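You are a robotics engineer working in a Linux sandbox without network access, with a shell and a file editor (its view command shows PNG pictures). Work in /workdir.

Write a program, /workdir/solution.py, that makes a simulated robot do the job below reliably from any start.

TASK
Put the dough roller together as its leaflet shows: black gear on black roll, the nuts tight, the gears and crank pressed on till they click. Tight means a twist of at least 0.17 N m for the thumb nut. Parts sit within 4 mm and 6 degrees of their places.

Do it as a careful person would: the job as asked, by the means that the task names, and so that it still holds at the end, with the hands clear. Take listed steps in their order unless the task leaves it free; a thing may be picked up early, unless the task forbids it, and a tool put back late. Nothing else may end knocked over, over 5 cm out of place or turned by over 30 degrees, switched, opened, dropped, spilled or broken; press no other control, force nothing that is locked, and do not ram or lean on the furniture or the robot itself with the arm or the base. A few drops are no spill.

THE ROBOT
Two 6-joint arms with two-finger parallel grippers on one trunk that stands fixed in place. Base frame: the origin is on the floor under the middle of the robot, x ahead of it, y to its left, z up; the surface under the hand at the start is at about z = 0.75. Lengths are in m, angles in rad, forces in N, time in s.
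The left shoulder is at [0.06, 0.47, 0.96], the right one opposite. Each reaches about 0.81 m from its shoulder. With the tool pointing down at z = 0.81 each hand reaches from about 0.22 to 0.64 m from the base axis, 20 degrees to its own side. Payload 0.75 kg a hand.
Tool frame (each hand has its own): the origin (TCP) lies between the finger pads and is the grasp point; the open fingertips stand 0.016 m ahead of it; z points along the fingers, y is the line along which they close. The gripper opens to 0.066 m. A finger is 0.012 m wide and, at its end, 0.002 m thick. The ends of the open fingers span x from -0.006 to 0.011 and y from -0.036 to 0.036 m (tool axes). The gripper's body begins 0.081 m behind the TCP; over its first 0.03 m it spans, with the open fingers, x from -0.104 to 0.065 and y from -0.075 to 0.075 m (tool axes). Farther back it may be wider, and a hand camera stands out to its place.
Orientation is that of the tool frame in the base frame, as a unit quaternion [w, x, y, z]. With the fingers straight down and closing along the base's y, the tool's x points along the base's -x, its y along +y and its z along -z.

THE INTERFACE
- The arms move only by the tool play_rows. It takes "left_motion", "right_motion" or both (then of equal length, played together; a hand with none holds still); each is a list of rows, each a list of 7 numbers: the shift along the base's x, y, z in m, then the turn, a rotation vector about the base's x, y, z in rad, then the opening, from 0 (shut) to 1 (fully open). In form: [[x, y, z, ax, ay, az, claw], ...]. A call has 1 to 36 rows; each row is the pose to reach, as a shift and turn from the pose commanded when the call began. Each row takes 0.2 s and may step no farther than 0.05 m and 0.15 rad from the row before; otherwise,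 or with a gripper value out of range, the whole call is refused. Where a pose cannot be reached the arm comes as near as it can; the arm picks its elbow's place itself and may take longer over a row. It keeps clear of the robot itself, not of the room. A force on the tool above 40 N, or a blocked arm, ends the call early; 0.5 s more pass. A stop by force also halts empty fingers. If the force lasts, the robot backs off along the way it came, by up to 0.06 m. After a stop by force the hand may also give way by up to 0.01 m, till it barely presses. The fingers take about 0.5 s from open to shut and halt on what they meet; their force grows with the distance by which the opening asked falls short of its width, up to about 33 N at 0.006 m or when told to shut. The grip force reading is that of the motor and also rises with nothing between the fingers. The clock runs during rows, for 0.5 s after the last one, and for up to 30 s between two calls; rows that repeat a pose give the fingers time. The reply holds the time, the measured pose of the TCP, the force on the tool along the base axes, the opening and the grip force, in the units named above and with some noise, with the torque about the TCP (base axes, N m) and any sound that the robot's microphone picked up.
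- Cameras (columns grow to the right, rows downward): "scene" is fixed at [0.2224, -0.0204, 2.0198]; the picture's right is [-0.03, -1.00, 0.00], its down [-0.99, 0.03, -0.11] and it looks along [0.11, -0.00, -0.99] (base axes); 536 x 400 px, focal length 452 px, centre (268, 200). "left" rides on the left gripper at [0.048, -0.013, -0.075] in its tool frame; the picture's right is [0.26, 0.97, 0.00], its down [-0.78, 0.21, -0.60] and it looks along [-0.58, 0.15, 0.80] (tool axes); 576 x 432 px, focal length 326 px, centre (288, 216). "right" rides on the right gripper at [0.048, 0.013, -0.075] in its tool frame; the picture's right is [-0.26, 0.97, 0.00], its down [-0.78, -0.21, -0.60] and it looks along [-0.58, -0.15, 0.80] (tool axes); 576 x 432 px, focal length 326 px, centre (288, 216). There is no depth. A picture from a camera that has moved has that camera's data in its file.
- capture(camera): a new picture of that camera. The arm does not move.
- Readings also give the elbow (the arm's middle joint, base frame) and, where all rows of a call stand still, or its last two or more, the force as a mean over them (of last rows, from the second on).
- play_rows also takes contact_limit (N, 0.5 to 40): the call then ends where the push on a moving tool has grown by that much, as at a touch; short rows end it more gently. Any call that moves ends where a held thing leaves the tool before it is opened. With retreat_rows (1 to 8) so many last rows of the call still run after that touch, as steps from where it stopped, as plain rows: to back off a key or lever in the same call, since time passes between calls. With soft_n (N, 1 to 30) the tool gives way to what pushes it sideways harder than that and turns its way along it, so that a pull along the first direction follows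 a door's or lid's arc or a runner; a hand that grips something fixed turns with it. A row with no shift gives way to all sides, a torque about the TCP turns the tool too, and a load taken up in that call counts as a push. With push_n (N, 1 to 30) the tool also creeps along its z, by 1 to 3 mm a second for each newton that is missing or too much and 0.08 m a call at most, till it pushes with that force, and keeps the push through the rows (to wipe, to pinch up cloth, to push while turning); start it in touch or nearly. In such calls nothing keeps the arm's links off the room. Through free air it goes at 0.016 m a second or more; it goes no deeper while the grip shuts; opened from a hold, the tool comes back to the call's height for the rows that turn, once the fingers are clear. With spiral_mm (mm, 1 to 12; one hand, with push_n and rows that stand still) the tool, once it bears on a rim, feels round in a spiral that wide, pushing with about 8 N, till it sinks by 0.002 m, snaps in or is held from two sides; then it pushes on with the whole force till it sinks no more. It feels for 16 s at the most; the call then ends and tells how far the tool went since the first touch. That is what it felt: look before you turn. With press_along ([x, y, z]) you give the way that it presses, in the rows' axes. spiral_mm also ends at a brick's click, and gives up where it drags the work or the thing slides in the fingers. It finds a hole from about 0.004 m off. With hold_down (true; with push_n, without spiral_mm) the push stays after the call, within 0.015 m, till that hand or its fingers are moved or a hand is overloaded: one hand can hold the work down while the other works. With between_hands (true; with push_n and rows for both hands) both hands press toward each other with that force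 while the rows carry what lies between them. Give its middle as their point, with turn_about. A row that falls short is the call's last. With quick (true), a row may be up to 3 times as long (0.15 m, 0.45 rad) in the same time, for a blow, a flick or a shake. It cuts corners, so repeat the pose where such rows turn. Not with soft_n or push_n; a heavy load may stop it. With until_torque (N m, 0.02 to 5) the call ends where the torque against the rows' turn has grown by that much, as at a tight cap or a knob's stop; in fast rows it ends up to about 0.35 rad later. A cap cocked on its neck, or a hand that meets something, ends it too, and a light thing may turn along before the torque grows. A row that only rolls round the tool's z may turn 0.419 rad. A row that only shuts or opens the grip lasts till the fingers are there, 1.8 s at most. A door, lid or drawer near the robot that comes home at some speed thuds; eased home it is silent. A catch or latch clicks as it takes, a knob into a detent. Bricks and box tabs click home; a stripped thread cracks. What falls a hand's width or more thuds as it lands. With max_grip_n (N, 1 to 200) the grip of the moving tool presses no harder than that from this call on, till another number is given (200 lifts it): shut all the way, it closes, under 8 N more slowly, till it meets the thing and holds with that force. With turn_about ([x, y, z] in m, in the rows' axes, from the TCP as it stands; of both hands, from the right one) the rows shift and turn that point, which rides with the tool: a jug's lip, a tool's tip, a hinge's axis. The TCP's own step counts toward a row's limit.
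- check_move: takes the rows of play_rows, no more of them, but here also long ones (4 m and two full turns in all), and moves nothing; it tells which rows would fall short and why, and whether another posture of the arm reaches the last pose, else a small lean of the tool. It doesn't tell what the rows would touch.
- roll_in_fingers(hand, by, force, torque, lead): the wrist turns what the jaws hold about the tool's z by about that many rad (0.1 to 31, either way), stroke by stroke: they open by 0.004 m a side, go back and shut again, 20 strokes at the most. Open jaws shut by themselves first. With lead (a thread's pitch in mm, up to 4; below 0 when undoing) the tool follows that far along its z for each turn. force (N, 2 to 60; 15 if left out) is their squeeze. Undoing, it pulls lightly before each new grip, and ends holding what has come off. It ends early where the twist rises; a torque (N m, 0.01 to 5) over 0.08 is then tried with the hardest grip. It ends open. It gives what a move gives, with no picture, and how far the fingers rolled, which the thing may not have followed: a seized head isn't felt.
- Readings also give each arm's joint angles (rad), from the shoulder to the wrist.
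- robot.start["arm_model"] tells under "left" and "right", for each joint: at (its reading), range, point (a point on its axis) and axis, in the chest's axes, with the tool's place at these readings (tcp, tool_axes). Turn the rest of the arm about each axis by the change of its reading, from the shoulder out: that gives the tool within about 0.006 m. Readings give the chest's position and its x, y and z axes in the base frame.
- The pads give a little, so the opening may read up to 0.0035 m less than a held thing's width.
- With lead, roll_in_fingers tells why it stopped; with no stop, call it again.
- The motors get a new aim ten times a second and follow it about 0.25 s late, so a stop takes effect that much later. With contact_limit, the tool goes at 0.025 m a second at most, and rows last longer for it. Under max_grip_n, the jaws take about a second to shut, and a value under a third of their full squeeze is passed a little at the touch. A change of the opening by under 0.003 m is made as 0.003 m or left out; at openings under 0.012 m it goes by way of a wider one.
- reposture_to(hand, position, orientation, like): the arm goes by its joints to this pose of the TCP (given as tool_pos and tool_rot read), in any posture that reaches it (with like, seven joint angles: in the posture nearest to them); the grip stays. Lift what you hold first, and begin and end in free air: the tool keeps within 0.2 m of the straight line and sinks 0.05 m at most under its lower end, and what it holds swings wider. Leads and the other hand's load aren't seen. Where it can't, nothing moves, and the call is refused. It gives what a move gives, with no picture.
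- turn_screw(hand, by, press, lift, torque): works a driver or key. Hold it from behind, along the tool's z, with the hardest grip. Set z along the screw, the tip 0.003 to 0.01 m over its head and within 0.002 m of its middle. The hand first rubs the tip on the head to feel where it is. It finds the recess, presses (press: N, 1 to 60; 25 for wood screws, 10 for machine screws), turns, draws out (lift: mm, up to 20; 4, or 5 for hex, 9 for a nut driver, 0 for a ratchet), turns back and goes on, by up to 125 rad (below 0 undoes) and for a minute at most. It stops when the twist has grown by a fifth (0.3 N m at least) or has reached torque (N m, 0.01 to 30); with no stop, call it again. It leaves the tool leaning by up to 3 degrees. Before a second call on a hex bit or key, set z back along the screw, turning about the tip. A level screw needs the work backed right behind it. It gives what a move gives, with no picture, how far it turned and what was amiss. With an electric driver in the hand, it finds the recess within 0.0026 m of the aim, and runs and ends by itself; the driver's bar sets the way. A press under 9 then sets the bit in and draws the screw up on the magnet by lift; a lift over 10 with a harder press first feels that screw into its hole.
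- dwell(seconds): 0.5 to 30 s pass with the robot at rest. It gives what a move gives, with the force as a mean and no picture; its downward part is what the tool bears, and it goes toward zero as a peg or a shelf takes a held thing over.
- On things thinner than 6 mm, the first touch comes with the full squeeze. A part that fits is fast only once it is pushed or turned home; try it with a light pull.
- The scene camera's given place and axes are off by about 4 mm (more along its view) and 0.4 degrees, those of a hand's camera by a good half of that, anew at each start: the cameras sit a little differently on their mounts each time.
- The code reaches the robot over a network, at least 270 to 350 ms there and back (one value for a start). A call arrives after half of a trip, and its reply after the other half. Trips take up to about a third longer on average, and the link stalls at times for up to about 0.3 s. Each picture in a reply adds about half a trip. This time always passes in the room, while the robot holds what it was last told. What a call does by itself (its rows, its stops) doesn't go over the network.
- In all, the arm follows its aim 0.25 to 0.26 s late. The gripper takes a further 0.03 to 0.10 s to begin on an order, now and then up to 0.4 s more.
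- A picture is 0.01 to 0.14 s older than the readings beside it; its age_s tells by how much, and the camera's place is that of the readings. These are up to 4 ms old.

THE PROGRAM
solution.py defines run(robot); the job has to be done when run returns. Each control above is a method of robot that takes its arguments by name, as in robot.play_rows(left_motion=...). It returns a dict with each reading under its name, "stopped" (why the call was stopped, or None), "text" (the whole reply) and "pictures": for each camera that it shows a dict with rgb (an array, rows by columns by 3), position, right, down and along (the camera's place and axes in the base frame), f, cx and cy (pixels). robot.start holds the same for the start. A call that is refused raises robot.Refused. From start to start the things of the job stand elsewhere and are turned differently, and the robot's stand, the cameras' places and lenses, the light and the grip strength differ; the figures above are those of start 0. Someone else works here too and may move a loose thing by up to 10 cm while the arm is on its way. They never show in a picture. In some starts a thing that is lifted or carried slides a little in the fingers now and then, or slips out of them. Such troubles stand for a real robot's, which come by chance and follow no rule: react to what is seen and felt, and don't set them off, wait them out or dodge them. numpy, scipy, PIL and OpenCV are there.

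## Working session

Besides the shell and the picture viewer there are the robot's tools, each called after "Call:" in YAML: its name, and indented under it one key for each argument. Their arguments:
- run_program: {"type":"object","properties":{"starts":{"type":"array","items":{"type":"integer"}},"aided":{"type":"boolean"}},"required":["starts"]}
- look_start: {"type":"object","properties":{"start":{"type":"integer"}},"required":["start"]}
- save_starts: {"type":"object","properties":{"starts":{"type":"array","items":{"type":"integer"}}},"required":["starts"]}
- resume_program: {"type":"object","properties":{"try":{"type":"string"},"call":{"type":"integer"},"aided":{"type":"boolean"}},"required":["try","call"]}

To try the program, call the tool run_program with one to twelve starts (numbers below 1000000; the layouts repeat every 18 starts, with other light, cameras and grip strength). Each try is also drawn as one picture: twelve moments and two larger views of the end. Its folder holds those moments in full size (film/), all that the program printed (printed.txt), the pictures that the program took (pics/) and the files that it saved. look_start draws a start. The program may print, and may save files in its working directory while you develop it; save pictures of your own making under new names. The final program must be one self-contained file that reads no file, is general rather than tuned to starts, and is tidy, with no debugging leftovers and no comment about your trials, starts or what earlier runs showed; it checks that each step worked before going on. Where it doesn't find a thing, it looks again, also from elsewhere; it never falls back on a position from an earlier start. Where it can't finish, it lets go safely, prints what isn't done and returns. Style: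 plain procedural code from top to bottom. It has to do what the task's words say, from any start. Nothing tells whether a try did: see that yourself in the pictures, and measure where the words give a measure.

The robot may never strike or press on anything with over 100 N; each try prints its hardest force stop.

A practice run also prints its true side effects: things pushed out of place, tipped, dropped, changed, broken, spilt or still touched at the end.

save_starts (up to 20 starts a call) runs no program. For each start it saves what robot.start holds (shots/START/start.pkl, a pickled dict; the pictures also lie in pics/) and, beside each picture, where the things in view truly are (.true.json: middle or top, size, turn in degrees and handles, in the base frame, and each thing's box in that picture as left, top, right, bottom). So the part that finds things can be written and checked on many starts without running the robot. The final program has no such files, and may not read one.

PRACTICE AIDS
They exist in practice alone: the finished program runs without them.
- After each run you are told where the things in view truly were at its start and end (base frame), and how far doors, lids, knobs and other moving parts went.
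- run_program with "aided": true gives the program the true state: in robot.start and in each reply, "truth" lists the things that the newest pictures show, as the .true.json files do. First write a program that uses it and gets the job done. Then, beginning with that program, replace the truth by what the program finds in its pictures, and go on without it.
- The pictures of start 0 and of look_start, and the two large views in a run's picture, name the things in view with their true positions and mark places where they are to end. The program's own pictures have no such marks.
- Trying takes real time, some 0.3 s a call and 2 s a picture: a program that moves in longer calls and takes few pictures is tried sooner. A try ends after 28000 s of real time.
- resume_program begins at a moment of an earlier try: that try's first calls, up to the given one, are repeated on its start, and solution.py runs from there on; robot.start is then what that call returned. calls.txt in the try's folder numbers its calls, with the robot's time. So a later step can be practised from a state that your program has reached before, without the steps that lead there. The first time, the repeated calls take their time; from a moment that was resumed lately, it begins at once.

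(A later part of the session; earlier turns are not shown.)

```bash
cd /workdir && cat src/50_finding.py src/55_clearance.py
```

```text
# ---------------------------------------------------------------- finding things on the table

SURE = 0.55
CELL = 0.003
MAP = np.stack(np.meshgrid(np.arange(0.2, 1.0, CELL), np.arange(-0.8, 0.65, CELL), [0.765], indexing='ij'), -1)[:, :, 0].astype(np.float32)


def things_named(*names):
    return [thing for thing in THINGS if thing['shape']['name'] in names]


def loose_things():
    return [thing for thing in THINGS if thing['state'] == 'loose']


def all_but(thing):
    return [other for other in THINGS if other is not thing]


def middle_of(thing):
    return apply(thing['T'], thing['shape']['middle'])


def lying_at(point, yaw):
    return poses(np.r_[point[:2], TABLE_Z], turns(2, yaw))


def floor_under(points):
    """The height of the table, a board or the frame's base under each point."""
    height = np.full(np.shape(points)[:-1], TABLE_Z)
    for thing in things_named('rack board', 'gear board', 'frame'):
        corner = thing['shape']['solids'][0].max((0, 1))
        height[np.all(np.abs(apply(inv(thing['T']), points)[..., :2]) < corner[:2], -1)] = TABLE_Z + corner[2]
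    return height


def upright_turn(up):
    """The turn that brings this direction of a shape upward."""
    axis = np.cross(up, EZ)
    return turn(unit(axis + 1e-9 * EX) * np.arctan2(norm(axis), up @ EZ))


def resting_turns(shape):
    """All the ways in which a loose thing may be turned."""
    ups = []
    for rest in shape['rests']:
        for tilt in np.radians((0,) + shape['tilts']):
            for a in np.linspace(0, 2 * np.pi, 1 if tilt == 0 else 8, endpoint=False):
                up = upright_turn(rest).T @ (np.sin(tilt) * np.cos(a), np.sin(tilt) * np.sin(a), np.cos(tilt))
                axis = shape['round_about']
                gaps = [norm(up - u) if axis is None else abs(np.arccos(up @ axis * 0.9999) - np.arccos(u @ axis * 0.9999)) for u in ups]
                gaps += [norm(up * (-1, -1, 1) - u) for u in ups if shape['twofold']]
                if min(gaps, default=1) > 0.7 * np.radians(shape['tilts'][0]):
                    ups.append(up)
    yaws = turns(2, np.radians(np.arange(0, 360, shape['yaw_step'])))
    return np.concatenate([yaws @ upright_turn(up) for up in ups])


def resting_poses(shape, turned, eye, spot, floor):
    """The shape turned in these ways, resting on the floor, with its middle on the line from the eye to the spot."""
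    heights = floor - ((shape['corners'] - shape['middle']) @ turned[:, 2].T).min(0)
    middles = eye + (spot - eye) * ((heights - eye[2]) / (spot[2] - eye[2]))[:, None]
    return poses(middles - turned @ shape['middle'], turned)


def lies_flat(shape, T):
    along = None if shape['round_about'] is None else T[2, :3] @ shape['round_about']
    return np.max(shape['rests'] @ T[2, :3]) > 0.99999 or (along is not None and abs(along) < 0.002)


def settled(shape, T):
    """The pose put right by what is known of lying things: they touch what they lie on, and mostly lie flat."""
    rest = shape['rests'][np.argmax(shape['rests'] @ T[2, :3])]
    if shape['round_about'] is not None and abs(T[2, :3] @ shape['round_about']) < 0.7:
        rest = unit(T[2, :3] * (1 - shape['round_about']))
    points = np.vstack([shape['corners'], shape['edge']])
    if rest @ T[2, :3] > np.cos(0.09) and np.ptp(floor_under(apply(T, points))) == 0:
        T = nudged(T, np.r_[0, 0, 0, np.cross(T[:3, :3] @ rest, EZ)], apply(T, shape['middle']))
    points = apply(T, points)
    height = (points[:, 2] - floor_under(points)).min()
    return shifted(T, -height * EZ) if -0.005 < height < 0.003 else T


def unexplained(view, colour, known):
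    """Where the picture shows this colour (for steel: sharp edges) outside the things already known."""
    image, free = view['image'], view['free'].copy()
    if colour in ('steel', 'white'):
        slope = np.hypot(cv2.Sobel(image, cv2.CV_32F, 1, 0), cv2.Sobel(image, cv2.CV_32F, 0, 1)).mean(2) / 8
        share = cv2.dilate(edge_strength(slope / 2), np.ones((3, 3))) * cv2.dilate(colour_share(view, image, 'steel'), np.ones((3, 3)))
    else:
        share = colour_share(view, image, colour)
    for thing in known:
        for k, solid in enumerate(thing['shape']['solids']):
            corners = apply(thing['T'], solid)
            if thing['shape']['tint'] != 'wood':
                paint_over(view, free, corners.reshape(-1, 3), 3)
            elif colour in ('steel', 'white'):
                for side in range(4):
                    paint_over(view, free, (corners if k else corners[:, [side - 1, side]]).reshape(-1, 3), 3)
    return share, free


def clues(views, shape, count, known, margin=0.006):
    """The spots on the table that look most like this kind of thing."""
    total, weight = 0, 0.02
    for view in views:
        share, free = unexplained(view, shape['tint'], known)
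        uv, depth = project(view, MAP)
        rays = view['T'][:3, 3] - MAP
        sharpness = (pixels(free, uv) > 200) * (depth > 0.02) * np.minimum(MM * view['f'] / norm(rays), 1) * unit(rays)[..., 2] ** 4
        total, weight = total + sharpness * pixels(share, uv), weight + sharpness
    evidence = (total / weight * on_table(MAP, margin)).astype(np.float32)
    evidence = cv2.GaussianBlur(evidence, (0, 0), min(0.45 * shape['radius'], 0.05) / CELL)
    spots = []
    for _ in range(count):
        peak = np.unravel_index(evidence.argmax(), evidence.shape)
        if evidence[peak] > 0.04:
            spots.append(MAP[peak].astype(float))
            evidence[norm(MAP - MAP[peak]) < 0.9 * shape['radius'] + 0.005] = 0
    return spots


def on_table(points, margin):
    x, y = points[..., 0] - TABLE['near'], points[..., 1] - TABLE['right']
    return (x > margin) & (x < TABLE['depth'] - margin) & (y > margin) & (y < TABLE['length'] - margin)


def best_views(views, spot, radius, count):
    """The views that show a spot best, each from another side than the ones before it."""
    around = spot + radius * np.c_[circle(0.8, sides=8), np.full(8, 0.2)]
    rays = [view['T'][:3, 3] - spot for view in views]
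    merits = np.array([unblocked(view, around, things_named('frame', 'leaflet', 'cover')).mean() ** 2 * view['f'] / norm(ray) * unit(ray)[2]
                       for view, ray in zip(views, rays)])
    chosen = []
    while len(chosen) < count and merits.max() > 20:
        k = merits.argmax()
        chosen.append(views[k])
        merits *= np.clip(norm(unit(rays) - unit(rays[k])) / 0.4, 0.3, 1)
        merits[k] = 0
    return chosen


def judge(views, shape, found, others):
    """Adds to a fit how well edges and colour bear it out."""
    shares = found['counts'] / max(found['counts'].sum(), 1)
    inside, beside = shares @ [colour_fit(view, shape, seen, others) for view, seen in zip(views, found['seen'])]
    colour = 0.4 + 0.6 * inside - 0.1 * beside if shape['tint'] == 'steel' else inside - 0.5 * beside
    found['quality'] = (shares @ found['edges']) * (0.5 + 0.5 * colour) * min(1, found['counts'].sum() / 30)
    return found


def rack_places(name):
    """Where on the boards this kind of thing is kept."""
    places = {'drive roll': [('rack board', (-26.3, -125.6, 29), 0)], 'idler roll': [('rack board', (-26.3, -63.6, 29), 0)],
              'white gear': [('gear board', (69, -5, 25), 0)], 'black gear': [('gear board', (129, -5, 25), 0)]}
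    slots = [('rack board', (0, y, 8), yaw) for y in (35.2, 120.2) for yaw in (0, np.pi)] * (name in ('guard', 'chute'))
    return [things_named(board)[0]['T'] @ pose(np.array(place) * MM, turn(yaw * EZ)) for board, place, yaw in places.get(name, slots)]


def examine(views, shape, spot, reach, others, guesses=()):
    """The pose near a spot in which this kind of thing fits the views best. Likely poses may be given to be tried as well."""
    views = best_views(views, spot, shape['radius'], 4)
    if not views:
        return dict(quality=0)
    if 'turned' not in shape:
        shape['turned'] = resting_turns(shape)
    floor = floor_under(spot[None])[0]
    guesses = list(guesses) + [T for T in rack_places(shape['name']) if norm((apply(T, shape['middle']) - spot)[:2]) < 0.05]
    for view, count in zip(views, (4, 3)):
        eye = view['T'][:3, 3]
        for _, T in scan(view, shape, resting_poses(shape, shape['turned'], eye, spot, floor), reach, count):
            guesses.append(resting_poses(shape, T[None, :3, :3], eye, apply(T, shape['middle']), floor)[0])

    def refined(T, views, reaches):
        found = judge(views, shape, fit(views, shape, T, belief([0.01] * 3 + [0.25] * 3), reaches, others, 1.5), others)
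        corners = apply(found['T'], shape['corners'])
        height = (corners[:, 2] - floor_under(corners)).min()
        skin = apply(found['T'], shape['skin'][::5])
        shared = [np.mean(depth_outside(other['shape'], apply(inv(other['T']), skin)) < 0.001) for other in others
                  if 'board' not in other['shape']['name'] and other['shape']['name'] != 'frame' and norm(middle_of(other) - spot) < 0.1]
        found['quality'] *= np.interp(height, (-0.012, -0.005, 0.012, 0.04), (0.6, 1, 1, 0.7)) * np.interp(max(shared, default=0), (0.15, 0.4), (1, 0.4))
        return found
    fits = sorted([refined(T, views[:3], (9, 6, 4, 3)) for T in guesses], key=lambda found: -found['quality'])
    return dict(max([refined(found['T'], views, (5, 4, 3, 2)) for found in fits[:2]], key=lambda found: found['quality']), views=views)


def find(views, name, wanted=1, others=THINGS):
    """The best places for so many things of a kind."""
    shape, fits = KINDS[name], []
    racked = [apply(T, shape['middle']) for T in rack_places(name)[::2]]
    spots = clues(views, shape, wanted + 3, others)
    for spot in racked + spots if len(racked) == 1 else spots[:1] + racked + spots[1:]:
        if sum(found['quality'] > SURE for found in fits) >= wanted:
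            break
        reach = 0.008 + 0.4 * shape['radius']
        found = examine(views, shape, spot, reach, others)
        if 0.25 < found['quality'] < SURE:
            found = max(found, examine(views, shape, apply(found['T'], shape['middle']), reach, others), key=lambda f: f['quality'])
        twins = [f for f in fits if found['quality'] > 0 and norm(apply(f['T'], shape['middle']) - apply(found['T'], shape['middle'])) < 0.015]
        if found['quality'] > max([f['quality'] for f in twins], default=0):
            fits = [f for f in fits if all(f is not twin for twin in twins)] + [found]
    return sorted(fits, key=lambda found: -found['quality'])[:wanted]


def find_table(views):
    """The table's near edge and its right end, where the wall is: the lines across which the pictures change most."""
    def line_score(points, across):
        total, count = 0, 1
        for view in views:
            a, b = (pixels(view['image'], project(view, points + s * across)[0]).astype(np.float32) for s in (-1, 1))
            seen = in_sight(view, points - across) & in_sight(view, points + across) & (norm(points - view['T'][:3, 3]) < (0.7 if view['arm'] else 3))
            total, count = total + np.sum(seen * edge_strength(norm(a - b) / 5), 1), count + seen.sum(1)
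        return total / (count + 20)
    xs, ys = np.arange(0.2, 0.42, MM), np.arange(-0.8, -0.55, MM)
    near = line_score(np.stack(np.broadcast_arrays(xs[:, None], np.linspace(-0.58, 0.4, 100), TABLE_Z), -1), 0.002 * EX)
    TABLE['near'] = xs[cv2.blur(near, (1, 3)).argmax()]
    ends = np.stack(np.broadcast_arrays(TABLE['near'] + np.linspace(0.02, 0.7, 70), ys[:, None], TABLE_Z), -1)
    right = line_score(ends, 0.002 * EY) + line_score(ends + TABLE['length'] * EY, 0.002 * EY)
    TABLE['right'] = ys[cv2.blur(right, (1, 3)).argmax()]


def find_landmark(scene, name, spot, reach, yaws):
    """Finds a big thing that stands flat on the table, near a spot of the scene picture."""
    shape = KINDS[name]
    guesses = lying_at(spot, np.radians(np.arange(-90 - yaws, -89 + yaws, shape['yaw_step'])))
    fits = []
    for _, T in scan(scene, shape, guesses, reach, 3):
        T = resting_poses(shape, T[None, :3, :3], scene['T'][:3, 3], apply(T, shape['middle']), TABLE_Z)[0]
        T = lying_at(T[:3, 3], np.arctan2(T[1, 0], T[0, 0]))
        fits.append(judge([scene], shape, fit([scene], shape, T, belief(LYING_FLAT), (7, 5, 3, 2), doubt=3), ()))
    found = max(fits, key=lambda f: f['quality'])
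    THINGS.append(dict(shape=shape, T=found['T'], state='fixed', quality=found['quality']))
    return THINGS[-1]


# ---------------------------------------------------------------- keeping clear of things

TIP = 0.0166
OPEN = 0.066
# A finger's section at some places along the tool's z: z, x from, x to, y from, y to (y counted from half the opening).
FINGER = np.array([(-81, -21, 21, 3, 24), (-58.1, -21, 21, 3, 24), (-58, -32, 28, 6, 30), (-45, -32, 28, 6, 30),
                   (-30, -20.9, 16.9, 5.4, 24.3), (16.6, -1.7, 8.1, 0, 1.64)]) * MM
BODY = np.array([[(-42, -75, -110), (25, 75, -81)], [(25, -36, -110), (66, 36, -72)], [(-104, -35, -152), (40, 35, -98)],
                 [(-34, -34, -215), (34, 34, -110)]]) * MM


def hand_points(width):
    """Points on the fingers (the first 48) and on the gripper's body, in tool axes."""
    fingers = [(x, s * (y + width / 2), row[0]) for row in FINGER[::-1] for s in (1, -1) for x in row[1:3] for y in row[3:]]
    shares = np.indices((3, 3, 2)).reshape(3, -1).T / (2, 2, 1)
    return np.vstack([fingers] + [low + shares * (high - low) for low, high in BODY])


def hand_gap(points, width):
    """About how far each point (tool axes) lies from the gripper. The body counts as a little bigger than it is."""
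    x, y, z = points[..., 0], np.abs(points[..., 1]) - width / 2, points[..., 2]
    x0, x1, y0, y1 = (np.interp(z, FINGER[:, 0], FINGER[:, k]) for k in range(1, 5))
    gap = np.maximum.reduce([0.93 * (x0 - x), 0.97 * (x - x1), y0 - y, 0.9 * (y - y1), z - TIP, FINGER[0, 0] - z])
    for low, high in BODY:
        gap = np.minimum(gap, np.maximum(low - points, points - high).max(-1) - 0.003)
    return gap


def room_gap(points):
    """How far points lie from the table, the boards, the wall, the leaflet and the robot's own platform."""
    gap = np.minimum.reduce([points[..., 2] - floor_under(points), points[..., 1] - TABLE['right'] - 0.002,
                             np.maximum(points[..., 0] - 0.19, points[..., 2] - 0.845)])
    for thing in things_named('leaflet'):
        gap = np.minimum(gap, depth_outside(thing['shape'], apply(inv(thing['T']), points).reshape(-1, 3)).reshape(gap.shape) - 0.012)
    return gap


def cloud_of(shape):
    """Points about 3 mm apart on a shape, without the flat top of a board."""
    if 'cloud' not in shape:
        points = np.vstack([shape['edge'], shape['skin']])
        points = points[points[:, 2] > {'rack board': 8.1 * MM, 'gear board': 8.1 * MM, 'frame': 11.6 * MM}.get(shape['name'], -1)]
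        shape['cloud'] = points[np.unique(np.floor(points / 0.003), axis=0, return_index=True)[1]]
    return shape['cloud']


def obstacles(*ignored):
    """Points on all things that stand or lie on the table."""
    return np.vstack([np.zeros((1, 3))] + [apply(thing['T'], cloud_of(thing['shape'])) for thing in THINGS if thing['state'] != 'held'
                                           and thing['shape']['name'] != 'leaflet' and all(thing is not other for other in ignored)])


def other_arm(arm):
    return ARMS['left' if arm['hand'] == 'right' else 'right']


def nearby(cloud, points, margin):
    return cloud[np.all((cloud > points.min(0) - margin) & (cloud < points.max(0) + margin), 1)]


def hand_room(tools, width, cloud, enough=0.03):
    """The least gap between the gripper and the things round it, at each tool pose. The fingertips may come closest."""
    placed = hand_points(width) @ np.swapaxes(tools[:, :3, :3], 1, 2) + tools[:, None, :3, 3]
    gaps = (room_gap(placed) + np.r_[[0.003] * 8, [0] * 40, [-0.004] * 72]).min(1)
    for k in range(len(tools) if len(cloud) else 0):
        gaps[k] = min(gaps[k], hand_gap(apply(inv(tools[k]), nearby(cloud, placed[k], enough)), width).min(initial=enough))
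    return gaps


def arm_room(arm, qs, alone=False):
    """The least gap between the arm's links and the room or the robot itself, at each posture."""
    balls, radii = arm_balls(arm, qs + joint_error(arm, qs))
    gaps = (room_gap(balls[:, 3:14]) - radii[3:14]).min(1)
    own = np.maximum(norm(balls[:, 13:, :2] - arm['shoulder'][:2]) - 0.11, balls[:, 13:, 2] - 1.02) - radii[13:]
    gaps = np.minimum(gaps, own.min(1))
    if not alone:
        other = other_arm(arm)
        theirs = arm_balls(other, other['q'] + joint_error(other, other['q']))[0]
        gaps = np.minimum(gaps, (norm(balls[:, :, None] - theirs) - radii - radii[:, None]).min((1, 2)))
    return gaps


def clearance(arm, qs, width, cloud):
    """The least gap at each posture between the arm, with what it holds, and all else. A load has to stay over the table."""
    qs, load = np.reshape(qs, (-1, 6)), other_arm(arm)['held']
    tools = tool_pose(arm, qs)
    if load:
        cloud = np.vstack([cloud, apply(load['T'], cloud_of(load['shape']))])
    gaps = np.minimum(hand_room(tools, width, cloud), arm_room(arm, qs))
    if arm['held']:
        shape = arm['held']['shape']
        for k, T in enumerate(tools @ arm['held']['in hand']):
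            corners = apply(T, shape['corners'])
            gaps[k] = min(gaps[k], room_gap(corners).min(), apply(T, shape['middle'])[0] - TABLE['near'] + 0.01,
                          depth_outside(shape, apply(inv(T), nearby(cloud, corners, 0.03)[::3])).min(initial=0.03))
    return gaps


def joint_line(a, b, step=0.06):
    return a + np.linspace(0, 1, int(np.abs((b - a) * (1, 1, 1, 0.6, 0.6, 0.4)).max() / step) + 2)[:, None] * (b - a)


def route(arm, goal, width):
    """Corners of a way through free air, by joints, from where the arm is to the goal; None if there is none."""
    cloud, start = obstacles(), arm['q']
    ends = clearance(arm, [start, goal], width, cloud) - 0.002

    def is_free(a, b):
        qs = joint_line(a, b)
        needed = np.minimum(0.022, np.min(ends + 0.04 * norm((qs[:, None] - [start, goal])[..., :5]), 1))
        return all(np.all(clearance(arm, qs[k::4], width, cloud) > needed[k::4]) for k in (2, 0, 1, 3) if k < len(qs))
    if is_free(start, goal):
        return [goal]
    rng = np.random.default_rng(0)
    raised = np.array([0, -1, 0.3, 0, 0.3, 0])
    for amount in (0.15, 0.3, 0.5):
        for corners in ([(start + goal) / 2 + amount * raised], [start + amount * raised, goal + amount * raised]):
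            corners = list(np.clip(corners, LOW + 0.15, HIGH - 0.08)) + [goal]
            if all(is_free(a, b) for a, b in zip([start] + corners, corners)):
                return corners
    trees = [[start]], [[goal]]
    for attempt in range(150):
        mine, theirs = trees[attempt % 2], trees[1 - attempt % 2]
        branch = mine[rng.integers(len(mine))]
        corner = np.clip(branch[-1] + rng.uniform(0, 0.4) * raised + rng.normal(0, rng.uniform(0.05, 0.5), 6), LOW + 0.15, HIGH - 0.08)
        if is_free(branch[-1], corner):
            mine.append(branch + [corner])
            for other in sorted(theirs, key=lambda b: norm(b[-1] - corner))[:2]:
                if is_free(corner, other[-1]):
                    way = mine[-1] + other[::-1]
                    return (way[::-1] if attempt % 2 else way)[1:]
    return None
```

```bash
cd /workdir && cat src/60_moving.py src/65_survey.py
```

```text
# ---------------------------------------------------------------- moving the arms
# The joints sag under load and stick within a band of friction. Each move aims past its goal by both, and ends with the
# aim back in the middle of the band, so that the arm stays put. What is still missing is learnt as it goes.

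SAG = np.array([0, 3.5, 2.2, 12.6, 3.9, 3.4]) * 1e-3
BAND = np.array([2.6, 11, 4, 2.3, 2.6, 2.2]) * 1e-3
BAND_PER_LOAD = np.array([0, 1.23, 0.72, 0.6, 1.5, 0]) * 1e-3
LINK = {}
SOUNDS = []


class Setback(Exception):
    """Something did not go as planned; the step is to be tried again."""


def call(control, **arguments):
    reply = getattr(LINK['robot'], control)(**arguments)
    take_readings(reply)
    SOUNDS.extend(line for line in reply['text'].split('heard:')[1:])
    return reply


def look(camera):
    return make_view(camera, LINK['robot'].capture(camera=camera)['pictures'][camera])


def tool_of(arm):
    return tool_pose(arm, arm['q'])


def resting_aim(arm, q):
    return q - SAG * gravity_load(arm, q) + arm['trim'].mean(0)


def reposture(arm, aim):
    """Sends the arm by its joints, which also makes its commanded pose known. Returns whether it agreed to go."""
    T = chain(arm, aim)[0]
    x, y, z, w = Rotation.from_matrix(T[:3, :3]).as_quat().tolist()
    try:
        reply = call('reposture_to', hand=arm['hand'], position=T[:3, 3].tolist(), orientation=[w, x, y, z], like=np.insert(aim, 2, 0).tolist())
    except LINK['robot'].Refused:
        return False
    arm['aim'] = None if reply['stopped'] else aim
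    if reply['stopped']:
        raise Setback(f"stopped: {reply['stopped']}")
    return True


def take_aim(arm):
    """Makes sure that the arm's commanded pose is known; failing all else, it is taken to be where the arm rests."""
    if arm['aim'] is None and not reposture(arm, resting_aim(arm, arm['q'])):
        arm['aim'] = resting_aim(arm, arm['q'])


def play(aims, **options):
    """Plays lists of joint aims, one list of equal length for each hand that is to move."""
    for hand in aims:
        take_aim(ARMS[hand])
    hands = list(aims)
    both = np.stack([np.vstack([ARMS[hand]['aim'], aims[hand]]) for hand in hands], 1)
    flanges = np.stack([chain(ARMS[hand], both[:, k])[0] for k, hand in enumerate(hands)], 1)
    rows = []
    for k in range(1, len(both)):
        steps = np.array([difference(a, b) for a, b in zip(flanges[k], flanges[k - 1])])
        pieces = int(max(norm(steps[:, :3]).max() / 0.045, norm(steps[:, 3:]).max() / 0.14)) + 1
        rows += list(np.linspace(both[k - 1], both[k], pieces + 1)[1:])
    for first in range(0, len(rows), 36):
        motions = {}
        for k, hand in enumerate(hands):
            arm, part = ARMS[hand], np.array(rows[first:first + 36])[:, k]
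            origin = chain(arm, arm['aim'])[0]
            motions[hand + '_motion'] = [difference(T, origin).tolist() + [arm['claw']] for T in chain(arm, part)[0]]
            arm['aim'] = part[-1]
        reply = call('play_rows', **motions, **options)
        if reply['stopped'] or 'short' in reply['text']:
            for hand in hands:
                ARMS[hand]['aim'] = None
            break
    return reply


def aims_along(arm, qs, hold=2, rest=True):
    """The aims that take the joints through these angles, and the way that each joint goes last."""
    qs = np.reshape(qs, (-1, 6))
    steps = np.diff(np.vstack([arm['q'], qs]), axis=0)
    ways = np.clip(steps * np.sqrt(len(qs)) / 0.0008, -1, 1)
    band = BAND + BAND_PER_LOAD * np.abs(gravity_load(arm, qs)) + (arm['trim'][1] - arm['trim'][0]) / 2
    aims = resting_aim(arm, qs) + 0.9 * ways * band
    return np.vstack([aims] + [aims[-1]] * hold + [resting_aim(arm, qs[-1])] * rest), ways[-1]


def follow(arm, qs, learning=0.0, hold=2, **options):
    """Moves through some postures, one a row."""
    aims, ways = aims_along(arm, qs, hold)
    reply = play({arm['hand']: aims}, **options)
    if reply['stopped']:
        raise Setback(f"stopped: {reply['stopped']}")
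    missing = np.clip(np.reshape(qs, (-1, 6))[-1] - arm['q'], -0.008, 0.008)
    arm['trim'] = np.clip(arm['trim'] + learning * missing * np.array([np.clip(-ways, 0, 1), np.clip(ways, 0, 1)]) ** 2, -0.02, 0.02)
    return reply


def nearest_posture(arm, tool, like):
    options = postures(arm, tool)[0]
    distances = np.nan_to_num(np.abs(options - like).max(1), nan=9)
    if distances.min() > 0.9:
        raise Setback('out of reach')
    return options[distances.argmin()]


def straight(arm, tool, step, start=None):
    """Postures along the straight way to a tool pose."""
    q = arm['q'] if start is None else start
    origin = tool_pose(arm, q)
    change, qs = difference(tool, origin), []
    count = int(max(norm(change[:3]), 0.15 * norm(change[3:])) / step) + 1
    for share in np.arange(1, count + 1) / count:
        q = nearest_posture(arm, nudged(origin, change * share), q)
        qs.append(q)
    return np.array(qs)


def miss(arm, tool):
    gap = difference(tool, tool_of(arm))
    return max(norm(gap[:3]), 0.08 * norm(gap[3:]))


def glide(arm, tool, step=0.012, within=None):
    """Moves the tool straight through free air and, if asked, corrects till it is within so much of the pose."""
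    follow(arm, straight(arm, tool, step), 0.3)
    for _ in range(4):
        if within is None or miss(arm, tool) < within:
            break
        follow(arm, straight(arm, tool, step), 0.5)


def line_up(arm, tool, point, way, size, within=0.4 * MM):
    """Corrects the tool's pose so that a point riding on it lies true across the way. The light joints, which step more
    finely than the shoulder and the elbow, do it alone where they can."""
    along = np.outer(way, way)
    weights = np.block([[np.eye(3) - 0.8 * along, 0 * along], [0 * along, size * (0.35 * np.eye(3) + 0.65 * along)]])
    for attempt in range(8):
        now = tool_of(arm)
        gap = weights @ lever(now[:3, 3], point) @ difference(tool, now)
        if norm(gap) < within * (1 + 0.1 * attempt):
            break
        for joints in ([0, 3, 4, 5], range(6)):
            J, step = (weights @ jacobian(arm, arm['q'], point))[:, joints], np.zeros(6)
            step[joints] = np.linalg.solve(J.T @ J + 1e-4 * np.eye(len(joints)), J.T @ gap)
            if norm(gap - J @ step[joints]) < 0.8 * within:
                break
        follow(arm, arm['q'] + step, 0.4)
    note('  line_up', attempt, round(norm(gap) * 1000, 2))  #dev


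def run_along(arm, corners):
    """Plays a way between postures in rows, with a gentle start and end. Returns whether the arm got there."""
    qs = np.vstack([joint_line(a, b, 0.02)[1:] for a, b in zip([arm['q']] + corners, corners)])
    tools = chain(arm, np.vstack([arm['q'], qs]))[0]
    lengths = np.maximum.reduce([norm(np.diff(tools[:, :3, 3], axis=0)) / 0.036, np.abs(np.diff(np.vstack([arm['q'], qs]), axis=0)).max(1) / 0.14,
                                 np.linalg.norm(np.diff(tools[:, :3, :3], axis=0), axis=(1, 2)) / 0.18])
    progress = np.cumsum(lengths / np.clip(np.minimum(np.cumsum(lengths), np.cumsum(lengths[::-1])[::-1]) / 2 + 0.3, 0, 1))
    qs = qs[np.unique(np.r_[np.searchsorted(progress, np.arange(1, progress[-1])), len(qs) - 1])]
    stretched = np.abs(qs[:, 4]) < 0.2
    for part in np.split(np.arange(len(qs)), np.flatnonzero(np.diff(stretched)) + 1):
        last = qs[min(part[-1] + stretched[part[0]], len(qs) - 1)]
        if not (stretched[part[0]] and reposture(arm, resting_aim(arm, last))):
            follow(arm, np.vstack([qs[part[:-1]], last]), hold=1)
        if np.abs(arm['q'] - last).max() > 0.06:
            return False
    return True


def travel(arm, goal):
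    """Takes the arm through free air to a posture: in rows or, where they fall short, by its joints."""
    arm['trim'] *= 0.7
    for in_rows in (True, False):
        corners = route(arm, goal, max(arm['width'], arm['claw'] * OPEN))
        if corners is None:
            raise Setback('no free way')
        if in_rows and run_along(arm, corners):
            return
    for a, b in zip([arm['q']] + corners, corners):
        if not all(reposture(arm, resting_aim(arm, q)) for q in joint_line(a, b, 0.5)[1:]):
            raise Setback('the arm finds no way')


def spin(arm, angle, **options):
    """Rolls the tool about its own z with the last joint alone."""
    take_aim(arm)
    axis = chain(arm, arm['aim'])[0][:3, 2]
    rows = [[0, 0, 0] + (axis * a).tolist() + [arm['claw']] for a in np.linspace(0, angle, int(abs(angle) / 0.41) + 2)[1:]]
    reply = call('play_rows', **{arm['hand'] + '_motion': rows}, **options)
    arm['aim'] = None if reply['stopped'] or 'short' in reply['text'] else arm['aim'] + np.eye(6)[5] * angle * arm['side']
    return reply


def set_fingers(arm, width, rows=1, **options):
    arm['claw'] = float(np.clip(width / OPEN, 0, 1))
    take_aim(arm)
    return play({arm['hand']: [arm['aim']] * rows}, **options)


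def parking_posture(arm):
    return postures(arm, pose((0.24, -0.44 * arm['side'], 1.1), np.diag([-1.0, 1, -1])))[0, 0]


def park(arm):
    if not arm['held'] and np.abs(arm['q'] - parking_posture(arm)).max() > 0.2:
        travel(arm, parking_posture(arm))


# ---------------------------------------------------------------- looking round

RNG = np.random.default_rng(1)
SIGHTINGS = []
SPOT_IN_PICTURE = unit([0, -0.25, 1])


def viewpoints(arm, targets, distances, steepness, margin, tries=600, lowest=0):
    """Random postures in which the hand's camera looks at one of the targets from free air."""
    azimuth, elevation = RNG.uniform(0, 2 * np.pi, tries), np.radians(RNG.uniform(*steepness, tries))
    R = turns(2, azimuth) @ turns(1, np.pi / 2 + elevation) @ turns(2, RNG.uniform(0, 2 * np.pi, tries))
    eyes = np.reshape(targets, (-1, 3))[RNG.integers(np.size(targets) // 3, size=tries)] - R[:, :, 2] * RNG.uniform(*distances, (tries, 1))
    tools = poses(eyes, R @ upright_turn(SPOT_IN_PICTURE)) @ inv(arm['mount'])
    qs = postures(arm, tools[(tools[:, 2, :] @ np.c_[hand_points(OPEN), np.ones(120)].T).min(1) > lowest]).reshape(-1, 6)
    qs = qs[(np.abs(qs[:, 4]) > 0.3) & (np.abs(qs[:, 3]) < 1.9) & (qs[:, 2] > 0.45)][:tries // 4]
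    return qs[clearance(arm, qs, OPEN, obstacles()[::4]) > margin] if len(qs) else qs


def joint_distance(qs, q):
    return norm((qs - q) * (2, 2, 1.5, 1, 1.5, 0.6))


def visit(arm, qs):
    """Takes a picture from each posture that can be reached, the nearest first."""
    views, qs = [], list(qs)
    park(other_arm(arm))
    while qs:
        try:
            travel(arm, qs.pop(int(joint_distance(np.array(qs), arm['q']).argmin())))
            views.append(look(arm['hand']))
        except Setback:
            pass
    return views


def sharpness_over(view, cells):
    rays = view['T'][:3, 3] - cells
    return in_sight(view, cells) * np.minimum(0.36 / norm(rays), 1) ** 2 * unit(rays)[:, 2] ** 2


def sweep(arm, cells, wanted, count):
    """Pictures that between them show these cells of the table; wanted tells how much each cell still needs."""
    qs = viewpoints(arm, cells, (0.3, 0.42), (55, 90), 0.025, 1500, 0.93)
    if not len(qs):
        return []
    covers = np.array([sharpness_over(dict(arm['sample view'], T=T), cells) for T in tool_pose(arm, qs) @ arm['mount']])
    chosen = []
    for _ in range(count):
        best = np.argmax(covers @ wanted)
        chosen.append(qs[best])
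        wanted *= 1 - 0.75 * covers[best]
        covers[joint_distance(qs, qs[best]) < 0.6] = 0
    return visit(arm, chosen)


def table_cells():
    cells = MAP[::8, ::8].reshape(-1, 3).astype(float)
    return cells[on_table(cells, 0) & (cells[:, 0] < TABLE['near'] + 0.53) & (cells[:, 1] < TABLE['right'] + 1.13)]


def survey():
    """Finds the frame and what stands round it, calibrates both arms on them and returns pictures of the whole table."""
    for arm in ARMS.values():
        reposture(arm, resting_aim(arm, arm['q']) - (0, 0.15, 0, 0, 0, 0))
        reposture(arm, resting_aim(arm, parking_posture(arm)))
    scene = look('scene')
    TABLE.update(right=-0.75)
    frame = find_landmark(scene, 'frame', clues([scene], KINDS['frame'], 1, (), 0.07)[0], 0.06, 36)
    for name, offset, reach in (('rack board', (0, 0.29, 0), 0.11), ('gear board', (0, -0.35, 0), 0.11), ('leaflet', (0.29, -0.04, 0), 0.12)):
        find_landmark(scene, name, frame['T'][:3, 3] + offset, reach, 26)
    TABLE.update(right=-0.56)
    views = [scene]
    sightings = sightings_of(frame, views, fit(views, frame['shape'], frame['T'], belief(LYING_FLAT), (3, 2), doubt=3))
    for arm in ARMS.values():
        qs = viewpoints(arm, middle_of(frame), (0.27, 0.36), (42, 90), 0.028, 2000, 0.96)
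        chosen = [qs[joint_distance(qs, arm['q']).argmin()]]
        while len(chosen) < 6:
            chosen.append(qs[np.min([joint_distance(qs, q) for q in chosen], 0).argmax()])
        seen = visit(arm, chosen)
        find_mount(arm, seen)
        arm['sample view'] = dict(seen[0], image=None, joints=dict(seen[0]['joints']))
        sightings += [sighting for view in seen for sighting in sight_frame(frame, view)]
        views += seen
    calibrate(sightings, views)
    find_table(views)
    cells = table_cells()
    wanted = np.prod([1 - 0.5 * sharpness_over(view, cells) for view in views], 0)
    for arm, count in ((ARMS['right'], 7), (ARMS['left'], 4)):
        views += sweep(arm, cells, wanted, count)
    for reaches in ((8, 6, 4, 3, 2), (3, 2)):
        sightings = []
        for thing in things_named('frame', 'rack board', 'gear board'):
            sightings += sightings_of(thing, views, fit(views, thing['shape'], thing['T'], belief(LYING_FLAT), reaches, all_but(thing), 3))
        calibrate(sightings, views)
    find_table(views)
    SIGHTINGS.extend(sightings)
    return views


def look_round(centre=None, radius=0.0):
    """New pictures of the whole table, or of what lies within a radius of a spot."""
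    cells = table_cells()
    cells = cells if centre is None else cells[norm(cells - centre) < radius]
    wanted, views = np.ones(len(cells)), []
    for arm in ARMS.values() if centre is None else [nearer_arm(centre)]:
        arm['claw'] = 1.0
        views += sweep(arm, cells, wanted, 6 if centre is None else 4) if len(cells) else []
    return views


PARTS = {'cover': 1, 'guard': 1, 'block': 2, 'bar': 2, 'idler roll': 1, 'drive roll': 1, 'black gear': 1, 'white gear': 1, 'crank': 1,
         'nut': 4, 'tray': 1, 'chute': 1}


def take_stock(views, least):
    """Adds the parts that the views show to the known things. Returns the names of those still missing."""
    for name, count in PARTS.items():
        missing = count - len(things_named(name))
        for found in find(views, name, missing) if missing else ():
            note('stock', name, round(found['quality'], 2), truth_error(KINDS[name], found['T']))  #dev
            if found['quality'] > least:
                THINGS.append(dict(shape=KINDS[name], T=settled(KINDS[name], found['T']), state='loose', views=[]))
    return [name for name, count in PARTS.items() if len(things_named(name)) < count]


def nearer_arm(spot):
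    return min(ARMS.values(), key=lambda arm: norm(spot - arm['shoulder']))


def close_views(arm, points, count, others, taken=()):
    """Pictures of some points from near by, each from another side than the pictures already taken."""
    spot = points.mean(0)
    radius = norm(points - spot).max()
    arm['claw'] = 1.0
    qs = viewpoints(arm, spot, (0.11 + 0.8 * radius, 0.16 + 1.6 * radius), (32, 82), 0.016, 1600)
    qs = qs[np.argsort(joint_distance(qs, arm['q']))[:50]]
    cameras = tool_pose(arm, qs) @ arm['mount']
    rays = cameras[:, :3, 3] - spot
    merits = np.array([unblocked(dict(arm['sample view'], T=T), points, others).mean() ** 2 for T in cameras]) / norm(rays)
    merits *= (0.5 + unit(rays)[:, 2]) / (1 + 0.15 * joint_distance(qs, arm['q']))
    sides, chosen = [unit(view['T'][:3, 3] - spot) for view in taken], []
    while len(chosen) < min(count, len(qs)):
        k = np.argmax(merits * np.prod([np.minimum(norm(unit(rays) - side) / 0.7, 1) for side in sides], 0))
        chosen.append(qs[k])
        sides.append(unit(rays[k]))
    return visit(arm, chosen)


def marks_of(thing):
    return apply(thing['T'], thing['shape']['edge'][evenly(np.arange(len(thing['shape']['edge'])), 24)])


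def inspect(thing):
    """Looks closely at a loose part to learn how it lies. If it is no longer there, it is searched for."""
    shape, others = thing['shape'], all_but(thing)
    for attempt in range(4):
        arm, views = nearer_arm(middle_of(thing)), []
        for count in (2, 1):
            views += close_views(arm, marks_of(thing), count, others, views)
            found = examine(views, shape, middle_of(thing), 0.008 + 0.3 * shape['radius'], others, [thing['T']])
            note('inspect', shape['name'], round(found['quality'], 2), found['quality'] and truth_error(shape, found['T']))  #dev
            found['quality'] and snap('inspect', found['views'], shape, found['seen'])  #dev
            if not 0.25 < found['quality'] < 0.6:
                break
        if found['quality'] > 0.45 - 0.03 * attempt:
            thing.update(T=settled(shape, found['T']), views=found['views'])
            return
        search(thing, look_round(middle_of(thing), 0.14) if attempt == 0 else look_round())
    raise Setback(f"the {shape['name']} is not to be found")


def search(thing, views):
    """Looks for a part that is no longer where it was."""
    for found in find(views, thing['shape']['name'], 1, all_but(thing)):
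        note('search', thing['shape']['name'], round(found['quality'], 2), truth_error(thing['shape'], found['T']))  #dev
        if found['quality'] > 0.3:
            thing['T'] = settled(thing['shape'], found['T'])
            thing.pop('way', None)
```

```bash
cd /workdir && cat src/70_grasps.py src/72_planning.py
```

```text
# ---------------------------------------------------------------- how the parts are held and where they go

def pinch(point, axis, width, bites=(7,), cost=0.0, slack=6, pad=2.5, towards=None, spins=range(0, 360, 15)):
    """Two facing spots on a part, in mm. bites: how far the fingertips may reach past them; slack: the room beside each open finger;
    spins: by how many degrees about the axis the fingers may point away from the direction towards."""
    axis = unit(axis)
    z = np.cross(EX if abs(axis[0]) < 0.9 else EY, axis) if towards is None else towards
    return dict(point=np.array(point) * MM, axis=axis, width=width * MM, bites=np.array(bites) * MM, cost=cost, pad=pad * MM,
                opening=np.clip(width + 2 * slack, 13, 66) * MM, turns=np.c_[np.cross(axis, z), axis, z] @ turns(1, np.radians(spins)))


def across_x(degrees):
    return np.array([0, np.cos(np.radians(degrees)), np.sin(np.radians(degrees))])


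ROLL_PINCHES = [pinch((x, 0, 0), EY, 30, (7, 4), abs(x) / 12, 4) for x in (3, -12, 18)]
GEAR_PINCHES = [pinch((19.5, 0, 0), EY, 20.7, (5, 3), 0, 4), pinch((6, 0, 0), EY, 34, (6,), 1.5, 4), pinch((12.1, 0, 0), EX, 24.2, (7,), 2)]
PINCHES = {
    'frame': [pinch((x, y, 82), EY, 24.8, (8,)) for x in (-70.1, 70.1) for y in (-42.6, 42.6)] + [pinch((x, 0, 58), EX, 15.8, (8,), 0.3) for x in (-70.1, 70.1)],
    'tray': [pinch((x, 59.9, 12), across_x(-12.5), 2, (7, 4), abs(x) / 30) for x in (0, -12, 12, -28, 28)]
            + [pinch((44.9, y, 12), across_x(-12.5)[[1, 0, 2]], 2, (7, 4), abs(y) / 30) for y in (0, -30, 30)],
    'block': [pinch((0, 0, 18), EX, 23, (9, 5)), pinch((0, 22, 9), EX, 23, (6,), 1.2), pinch((0, 0, 13), EZ, 26, (7,), 0.5), pinch((0, 25, 13), EZ, 26, (7,), 1.2)]
             + [pinch((x, 0, 22), EY, 59.2, (4, 2), 1.2) for x in (0, 2)],
    'drive roll': ROLL_PINCHES,
    'idler roll': ROLL_PINCHES,
    'bar': [pinch((0, 0, 15), EX, 12, (4.8, 2.5)), pinch((0, 0, 16), EY, 40, (5, 3), 0.5), pinch((3, 0, 18), EY, 40, (5, 3), 0.7), pinch((0, 0, 10), EZ, 20, (5,), 0.8), pinch((0, 32, 4), EX, 16, (3,), 1.5)],
    'nut': [pinch((0, 0, 11), EY, 24, (7, 4), 0, 5, 0), pinch((0, 0, 8.5), EZ, 17, (6,), 0.8)],
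    'white gear': GEAR_PINCHES,
    'black gear': GEAR_PINCHES,
    'cover': [pinch((1, 0, 106), EY, 11.4, (8, 4)), pinch((1, 0, 106), EX, 20, (8, 4), 0.4)]
             + [pinch((-7, y, z), EY, 2.5, (6,), 1.5) for y in (-37.75, 37.75) for z in (4, 50)] + [pinch((0, y, 60), EX, 31.4, (8,), 1.5) for y in (-36, 36)]
             + [pinch((14, y, 55), EY, width, (6,), 1.2, 3) for y, width in ((-31.15, 15.7), (15.4, 47.2))],
    'crank': [pinch((15.5, 0, 0), across_x(a), 19.8, (6, 4), 0, 5) for a in range(0, 180, 15)]
             + [pinch((x, 0, -52), across_x(a), 19.2, (6,), 1.5, 5) for a in range(0, 180, 45) for x in (22, 42)] + [pinch((7.25, 0, -26), EX, 4.5, (4,), 1.5)],
    'guard': [pinch((x, 12, 54), EY, 27.9, (9,), abs(x) / 40) for x in (0, -30, 30)] + [pinch((x, 0, 36), EY, 3.8, (8,), 1) for x in (-42, 42)]
             + [pinch((x, 15, 54), EZ, 4, (5, 2), 0.5 + abs(x) / 60, 4) for x in (0, -44, 44)]
             + [pinch((x, y, z), across_x(a), width, (0, -1.2), cost + abs(x) / 30, 4, towards=across_x(a - 90), spins=(-15, 0, 15))
                for x in (0, -20, 20) for y, z, a, width, cost in ((1.9, 28, 90, 56, 2.5), (7.35, 27.65, 78, 58, 1.5), (11.5, 27.4, 70, 60.8, 1))]
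             + [pinch((49.3 * s, 18.3, 54), EZ, 4, (0,), 3, 4, 3.2, EY, (38, -38)) for s in (1, -1)],
    'chute': [pinch((x, y, 54.2 + 0.522 * (y + 25.2)), EX, 2.5, (4.5, 2.5), abs(y) / 40) for x in (-51.45, 51.45) for y in (-15, 3, 21)]
             + [pinch((x, 0, 12), EY, 3.6, (7,), 1 + abs(x) / 60) for x in (0, -45, 45)]
             + [pinch((0, y, 44.2 + 0.522 * (y + 25.2)), across_x(117.6), 2.7, (7,), 0.5) for y in (-17, 23)]}


def twins_of(shape):
    """The turns that leave a shape looking the same."""
    if shape['round_about'] is not None:
        return poses(np.zeros(3), turns(int(shape['round_about'].argmax()), np.radians(np.arange(0, 360, 15))))
    return poses(np.zeros(3), turns(2, np.radians([0, 180] if shape['twofold'] else [0])))


def grasps_of(shape):
    """All grasps in which the gripper fits round a shape; 'tools' holds the tool's pose in the shape's axes for each twin."""
    if 'grasps' not in shape:
        shape['grasps'], points, known = [], np.vstack([shape['edge'], shape['skin'][::2]]), set()
        for spot in PINCHES[shape['name']]:
            for R in np.vstack([spot['turns'], spot['turns'] * (-1, -1, 1)]):
                for rank, bite in enumerate(spot['bites']):
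                    tools = twins_of(shape) @ pose(spot['point'] - R @ (spot['pad'], 0, TIP - bite), R)
                    keys = {tuple(np.round(tool.ravel() * 2000 + 0.123)) for tool in tools}
                    if not keys & known:
                        known |= keys
                        held = apply(inv(tools[0]), points)
                        if hand_gap(held, spot['width']).min() > -0.0007 and hand_gap(np.vstack([held, held[::3] + 0.015 * EZ]), spot['opening']).min() > 0.0012:
                            shape['grasps'].append(dict(spot, tools=tools, cost=spot['cost'] + 0.3 * rank))
    return shape['grasps']


def seat(name, place, entry, way=-EZ):
    """A part's place in the frame's axes, the way it goes in and how far before its place it first meets something (mm)."""
    return dict(name=name, T=pose(np.array(place) * MM), entry=entry * MM, way=way, thing=None, done=False)


STEPS = ([seat('tray', (0, 0, 11.5), 77)] + [seat('block', (x, 0, 66), 26) for x in (-70.1, 70.1)]
         + [seat('idler roll', (0, 15.5, 84), 20), seat('drive roll', (0, -15.5, 84), 20)] + [seat('bar', (x, 0, 92), 22) for x in (-70.1, 70.1)]
         + [seat('nut', (x, y, 100), 14) for x, y in ((70.1, 44.1), (-70.1, -44.1), (-70.1, 44.1), (70.1, -44.1))]
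         + [seat('black gear', (87, 15.5, 84), 22.5, -EX), seat('white gear', (87, -15.5, 84), 50.5, -EX), seat('cover', (98.6, 0, 11.5), 106),
            seat('crank', (117, -15.5, 84), 20.5, -EX), seat('guard', (0, -46.1, 60.5), 27.5), seat('chute', (0, 46.1, 60.5), 27.5)])


def frame_pose():
    return things_named('frame')[0]['T']


# ---------------------------------------------------------------- planning who carries a part, and by way of where

HANDS = ('left', 'right')
STAND_OFF = 0.045
HOP_COST = 3.0
STANDS = {'drive roll': (), 'idler roll': (), 'white gear': (EX, -EX), 'black gear': (EX, -EX), 'block': (EZ, EX, EY), 'nut': (EZ, EX),
          'bar': (EZ, EX), 'cover': (EZ, EX, -EX), 'guard': KINDS['guard']['rests'][:1], 'chute': KINDS['chute']['rests'][:2]}


def backed(tool, distance):
    return shifted(tool, -distance * tool[:3, 2])


def posture_cost(q):
    """Postures are poor with the elbow stretched, the wrist straight or a joint near its end."""
    ends = np.minimum(q - LOW, HIGH - q)[..., 3:].min(-1)
    cost = (8 * np.maximum(0.8 - q[..., 2], 0) ** 2 + 10 * np.maximum(0.6 - np.abs(q[..., 4]), 0) ** 2 + 20 * np.maximum(0.35 - ends, 0) ** 2
            + 100 * np.maximum(q[..., 1] - HIGH[1] + 0.12, 0) ** 2 + 0.3 * (np.abs(q[..., 3]) > 1.9))
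    return np.where((q[..., 2] > 0.45) & (np.abs(q[..., 4]) > 0.22) & (ends > 0.1), cost, np.inf)


def lean_cost(tools, way):
    return 0.8 * (1 - tools[..., :3, 2] @ unit(way))


def stance(arm, tool, grasp, way, cloud, stand_off=STAND_OFF):
    """The cost and posture of holding a part that comes or leaves along the way, with room for the open hand to come and go."""
    tools = np.array([tool, backed(tool, stand_off / 3), backed(tool, stand_off), shifted(tool, -way / 2), shifted(tool, -way)])
    gap = hand_room(tools[:1], grasp['opening'], cloud, 0.006)[0]
    if gap < 0.0008:
        return np.inf, None
    qs = postures(arm, tools)
    costs = np.where(np.abs(qs - qs[0]).max((0, 2)) < 0.8, posture_cost(qs[0]), np.inf)
    costs[~((qs[..., 2] > 0.38) & (qs[..., 4] * np.sign(qs[0, :, 4]) > 0.15)).all(0)] = np.inf
    for k in np.argsort(costs):
        if costs[k] < np.inf and arm_room(arm, qs[:, k], True).min() > 0.008:
            gap = min(gap, hand_room(tools[1:3], grasp['opening'], cloud, 0.006).min(), hand_room(tools[[0, 3, 4]], grasp['width'], cloud, 0.006).min())
            if gap > 0.0008:
                return costs[k] + lean_cost(tool, way) + 0.08 * max(5 - gap / MM, 0) ** 2, qs[0, k]
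    return np.inf, None


def site(places, way, grasps, extra=0.0):
    """Some poses of a part, with a first, hopeful cost for each hand, grasp and twin."""
    places, tools = np.reshape(places, (-1, 4, 4)), np.array([grasp['tools'] for grasp in grasps])
    costs = np.full((len(places), 2) + tools.shape[:2], np.inf, np.float32)
    corners = np.c_[hand_points(0.013)[[0, 1, 2, 3, 4, 5, 6, 7] + list(range(48, 84))], np.ones(44)]
    for k, T in enumerate(places):
        placed = T @ tools
        fits = (placed[..., 2, :] @ corners.T).min(-1) > TABLE_Z - 0.003
        for h, hand in enumerate(HANDS):
            near = fits & (norm(placed[..., :3, :] @ (0, 0, -0.2, 1) - ARMS[hand]['shoulder']) < 0.603)
            if near.any():
                costs[k, h][near] = posture_cost(postures(ARMS[hand], placed[near])).min(1) + lean_cost(placed[near], way)
    extra = np.zeros(len(places)) + extra
    costs += extra[:, None, None, None]
    return dict(places=places, way=way, extra=extra, costs=costs, least=costs.min(3), known={}, stand_off=STAND_OFF)


def free_spots(radius, cloud, keep_out):
    """Flat, free spots for a thing of this size: some near each arm and some that both may reach. Also how tight each is."""
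    cells = MAP[::3, ::3].reshape(-1, 3).astype(float)
    ring = cells[:, None] + np.c_[circle(radius + 0.004, sides=8), np.zeros(8)]
    floors = floor_under(ring)
    cells[:, 2] = floors[:, 0]
    freedom = np.minimum(cKDTree(np.vstack([cloud, keep_out])[:, :2]).query(cells[:, :2])[0] - radius, room_gap(cells + 0.1 * EZ) - radius)
    good = (np.ptp(floors, axis=1) == 0) & (cells[:, 2] < BOARD_Z + 0.001) & on_table(cells, radius + 0.012) & (freedom > 0.006)
    good &= room_gap(ring + 0.02 * EZ).min(1) > 0.004
    cells, tightness = cells[good], np.maximum(1 - freedom[good] / 0.05, 0)
    left, right = (norm(cells - ARMS[hand]['shoulder'] * (1, 1, 0) - cells * EZ) for hand in HANDS)
    chosen = []
    for distance, count in ((np.abs(left - 0.45), 3), (np.abs(right - 0.45), 3), (np.maximum(left, right), 4), (left + right + np.maximum(left - 0.57, 0) * 3, 2),
                            (left + right + np.maximum(right - 0.57, 0) * 3, 2)):
        merits = -distance - 0.08 * tightness ** 2
        for _ in range(count if len(cells) else 0):
            for k in chosen:
                merits[norm(cells - cells[k]) < 0.05] = -np.inf
            chosen += [merits.argmax()] * int(merits.max() > -np.inf)
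    return cells[chosen], tightness[chosen]


def staging(shape, grasps, cloud, keep_out=np.zeros((0, 3))):
    """Poses in which a part may be put down for a while."""
    places, extra = [], []
    for up in STANDS.get(shape['name'], shape['rests']):
        corners = (shape['corners'] - shape['middle']) @ upright_turn(up).T
        turning = shape['round_about'] is None or abs(up @ shape['round_about']) < 0.9
        yaws = turns(2, np.radians(np.arange(0, 180 if shape['twofold'] and up[2] > 0.9 else 360, 30 if turning else 360)))
        for spot, tightness in zip(*free_spots(norm(corners[:, :2]).max(), cloud, keep_out)):
            for R in yaws @ upright_turn(up):
                places.append(pose(spot - corners[:, 2].min() * EZ - R @ shape['middle'], R))
                extra.append(0.3 * tightness)
    return site(places, -0.04 * EZ, grasps, np.array(extra))


def settle(where, k, h, g, grasps, cloud):
    """Checks the best twin of a hopeful entry in full. Returns the cost, the tool's pose and the posture once it has stood the check."""
    twin = where['costs'][k, h, g].argmin()
    if (k, h, g, twin) in where['known']:
        return where['known'][k, h, g, twin]
    tool = where['places'][k] @ grasps[g]['tools'][twin]
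    cost, q = stance(ARMS[HANDS[h]], tool, grasps[g], where['way'], nearby(cloud, tool[None, :3, 3], 0.27), where['stand_off'])
    where['known'][k, h, g, twin] = dict(tool=tool, q=q, T=tool @ inv(grasps[g]['tools'][0]), arm=ARMS[HANDS[h]], grasp=grasps[g], place=k)
    where['costs'][k, h, g, twin] = cost + where['extra'][k]
    where['least'][k, h, g] = where['costs'][k, h, g].min()
    return None


def cheapest_way(start, between, goal, grasps, cloud):
    """The cheapest chain of holds from the start to the goal, through up to three places between. Returns its cost and its holds."""
    own = np.array([grasp['cost'] for grasp in grasps], np.float32)
    for _ in range(3000):
        onward, resting = [goal['least'].min(0, initial=np.inf) + own], []
        for _ in range(3 if between and len(between['places']) else 0):
            resting.append((between['least'] + onward[-1]).min((1, 2)))
            onward.append((between['least'] + resting[-1][:, None, None]).min(0) + own + HOP_COST)
        totals = start['least'][0] + np.array(onward)
        hops, h, g = np.unravel_index(totals.argmin(), totals.shape)
        if totals.min() == np.inf:
            break
        entries = [(start, 0, h, g)]
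        for level in range(hops - 1, -1, -1):
            k = (between['least'][:, h, g] + resting[level]).argmin()
            entries.append((between, k, h, g))
            h, g = np.unravel_index((between['least'][k] + onward[level]).argmin(), onward[level].shape)
            entries.append((between, k, h, g))
        entries.append((goal, goal['least'][:, h, g].argmin(), h, g))
        holds = [settle(*entry, grasps, cloud) for entry in entries]
        if all(holds):
            return totals.min(), holds
    return np.inf, None


def seat_site(steps, grasps):
    """Some seats for one kind of part as a goal. The crank may go on turned about its shaft; a nut needs the tool along its stud."""
    step, places = steps[0], frame_pose() @ np.array([step['T'] for step in steps])
    way = frame_pose()[:3, :3] @ step['way']
    if step['name'] == 'crank':
        angles = np.radians(np.arange(-120, 121, 15))
        return site(places @ poses(np.zeros(3), turns(0, angles)), way * (step['entry'] + 0.015), grasps, 0.5 * np.abs(angles))
    goal = site(places, way * (step['entry'] + 0.015), grasps)
    if step['name'] == 'guard':
        goal['stand_off'] = 0.4 * STAND_OFF
    if step['name'] == 'nut':
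        askew = np.array([grasp['tools'][0][2, 2] > -0.99 for grasp in grasps])
        goal['costs'][:, :, askew] = goal['least'][:, :, askew] = np.inf
    return goal


def plan(thing, steps, ignored=()):
    """The first carry toward one of some seats: the holds at its start and end, and the step if the end is that step's seat."""
    grasps, cloud = grasps_of(thing['shape']), obstacles(thing, *ignored)
    start, goal = site(thing['T'], way_out(thing), grasps), seat_site(steps, grasps)
    cost, holds = cheapest_way(start, None, goal, grasps, cloud)
    if cost > HOP_COST + 1.5:
        cost, holds = cheapest_way(start, staging(thing['shape'], grasps, cloud), goal, grasps, cloud)
    if not holds:
        return dict(cost=np.inf)
    return dict(cost=cost, start=holds[0], end=holds[1], step=steps[holds[1]['place'] % len(steps)] if len(holds) == 2 else None)


def way_out(thing):
    """The way along which a part came to where it is: back along it the part comes free."""
    return thing.get('way', -0.045 * EZ)
```

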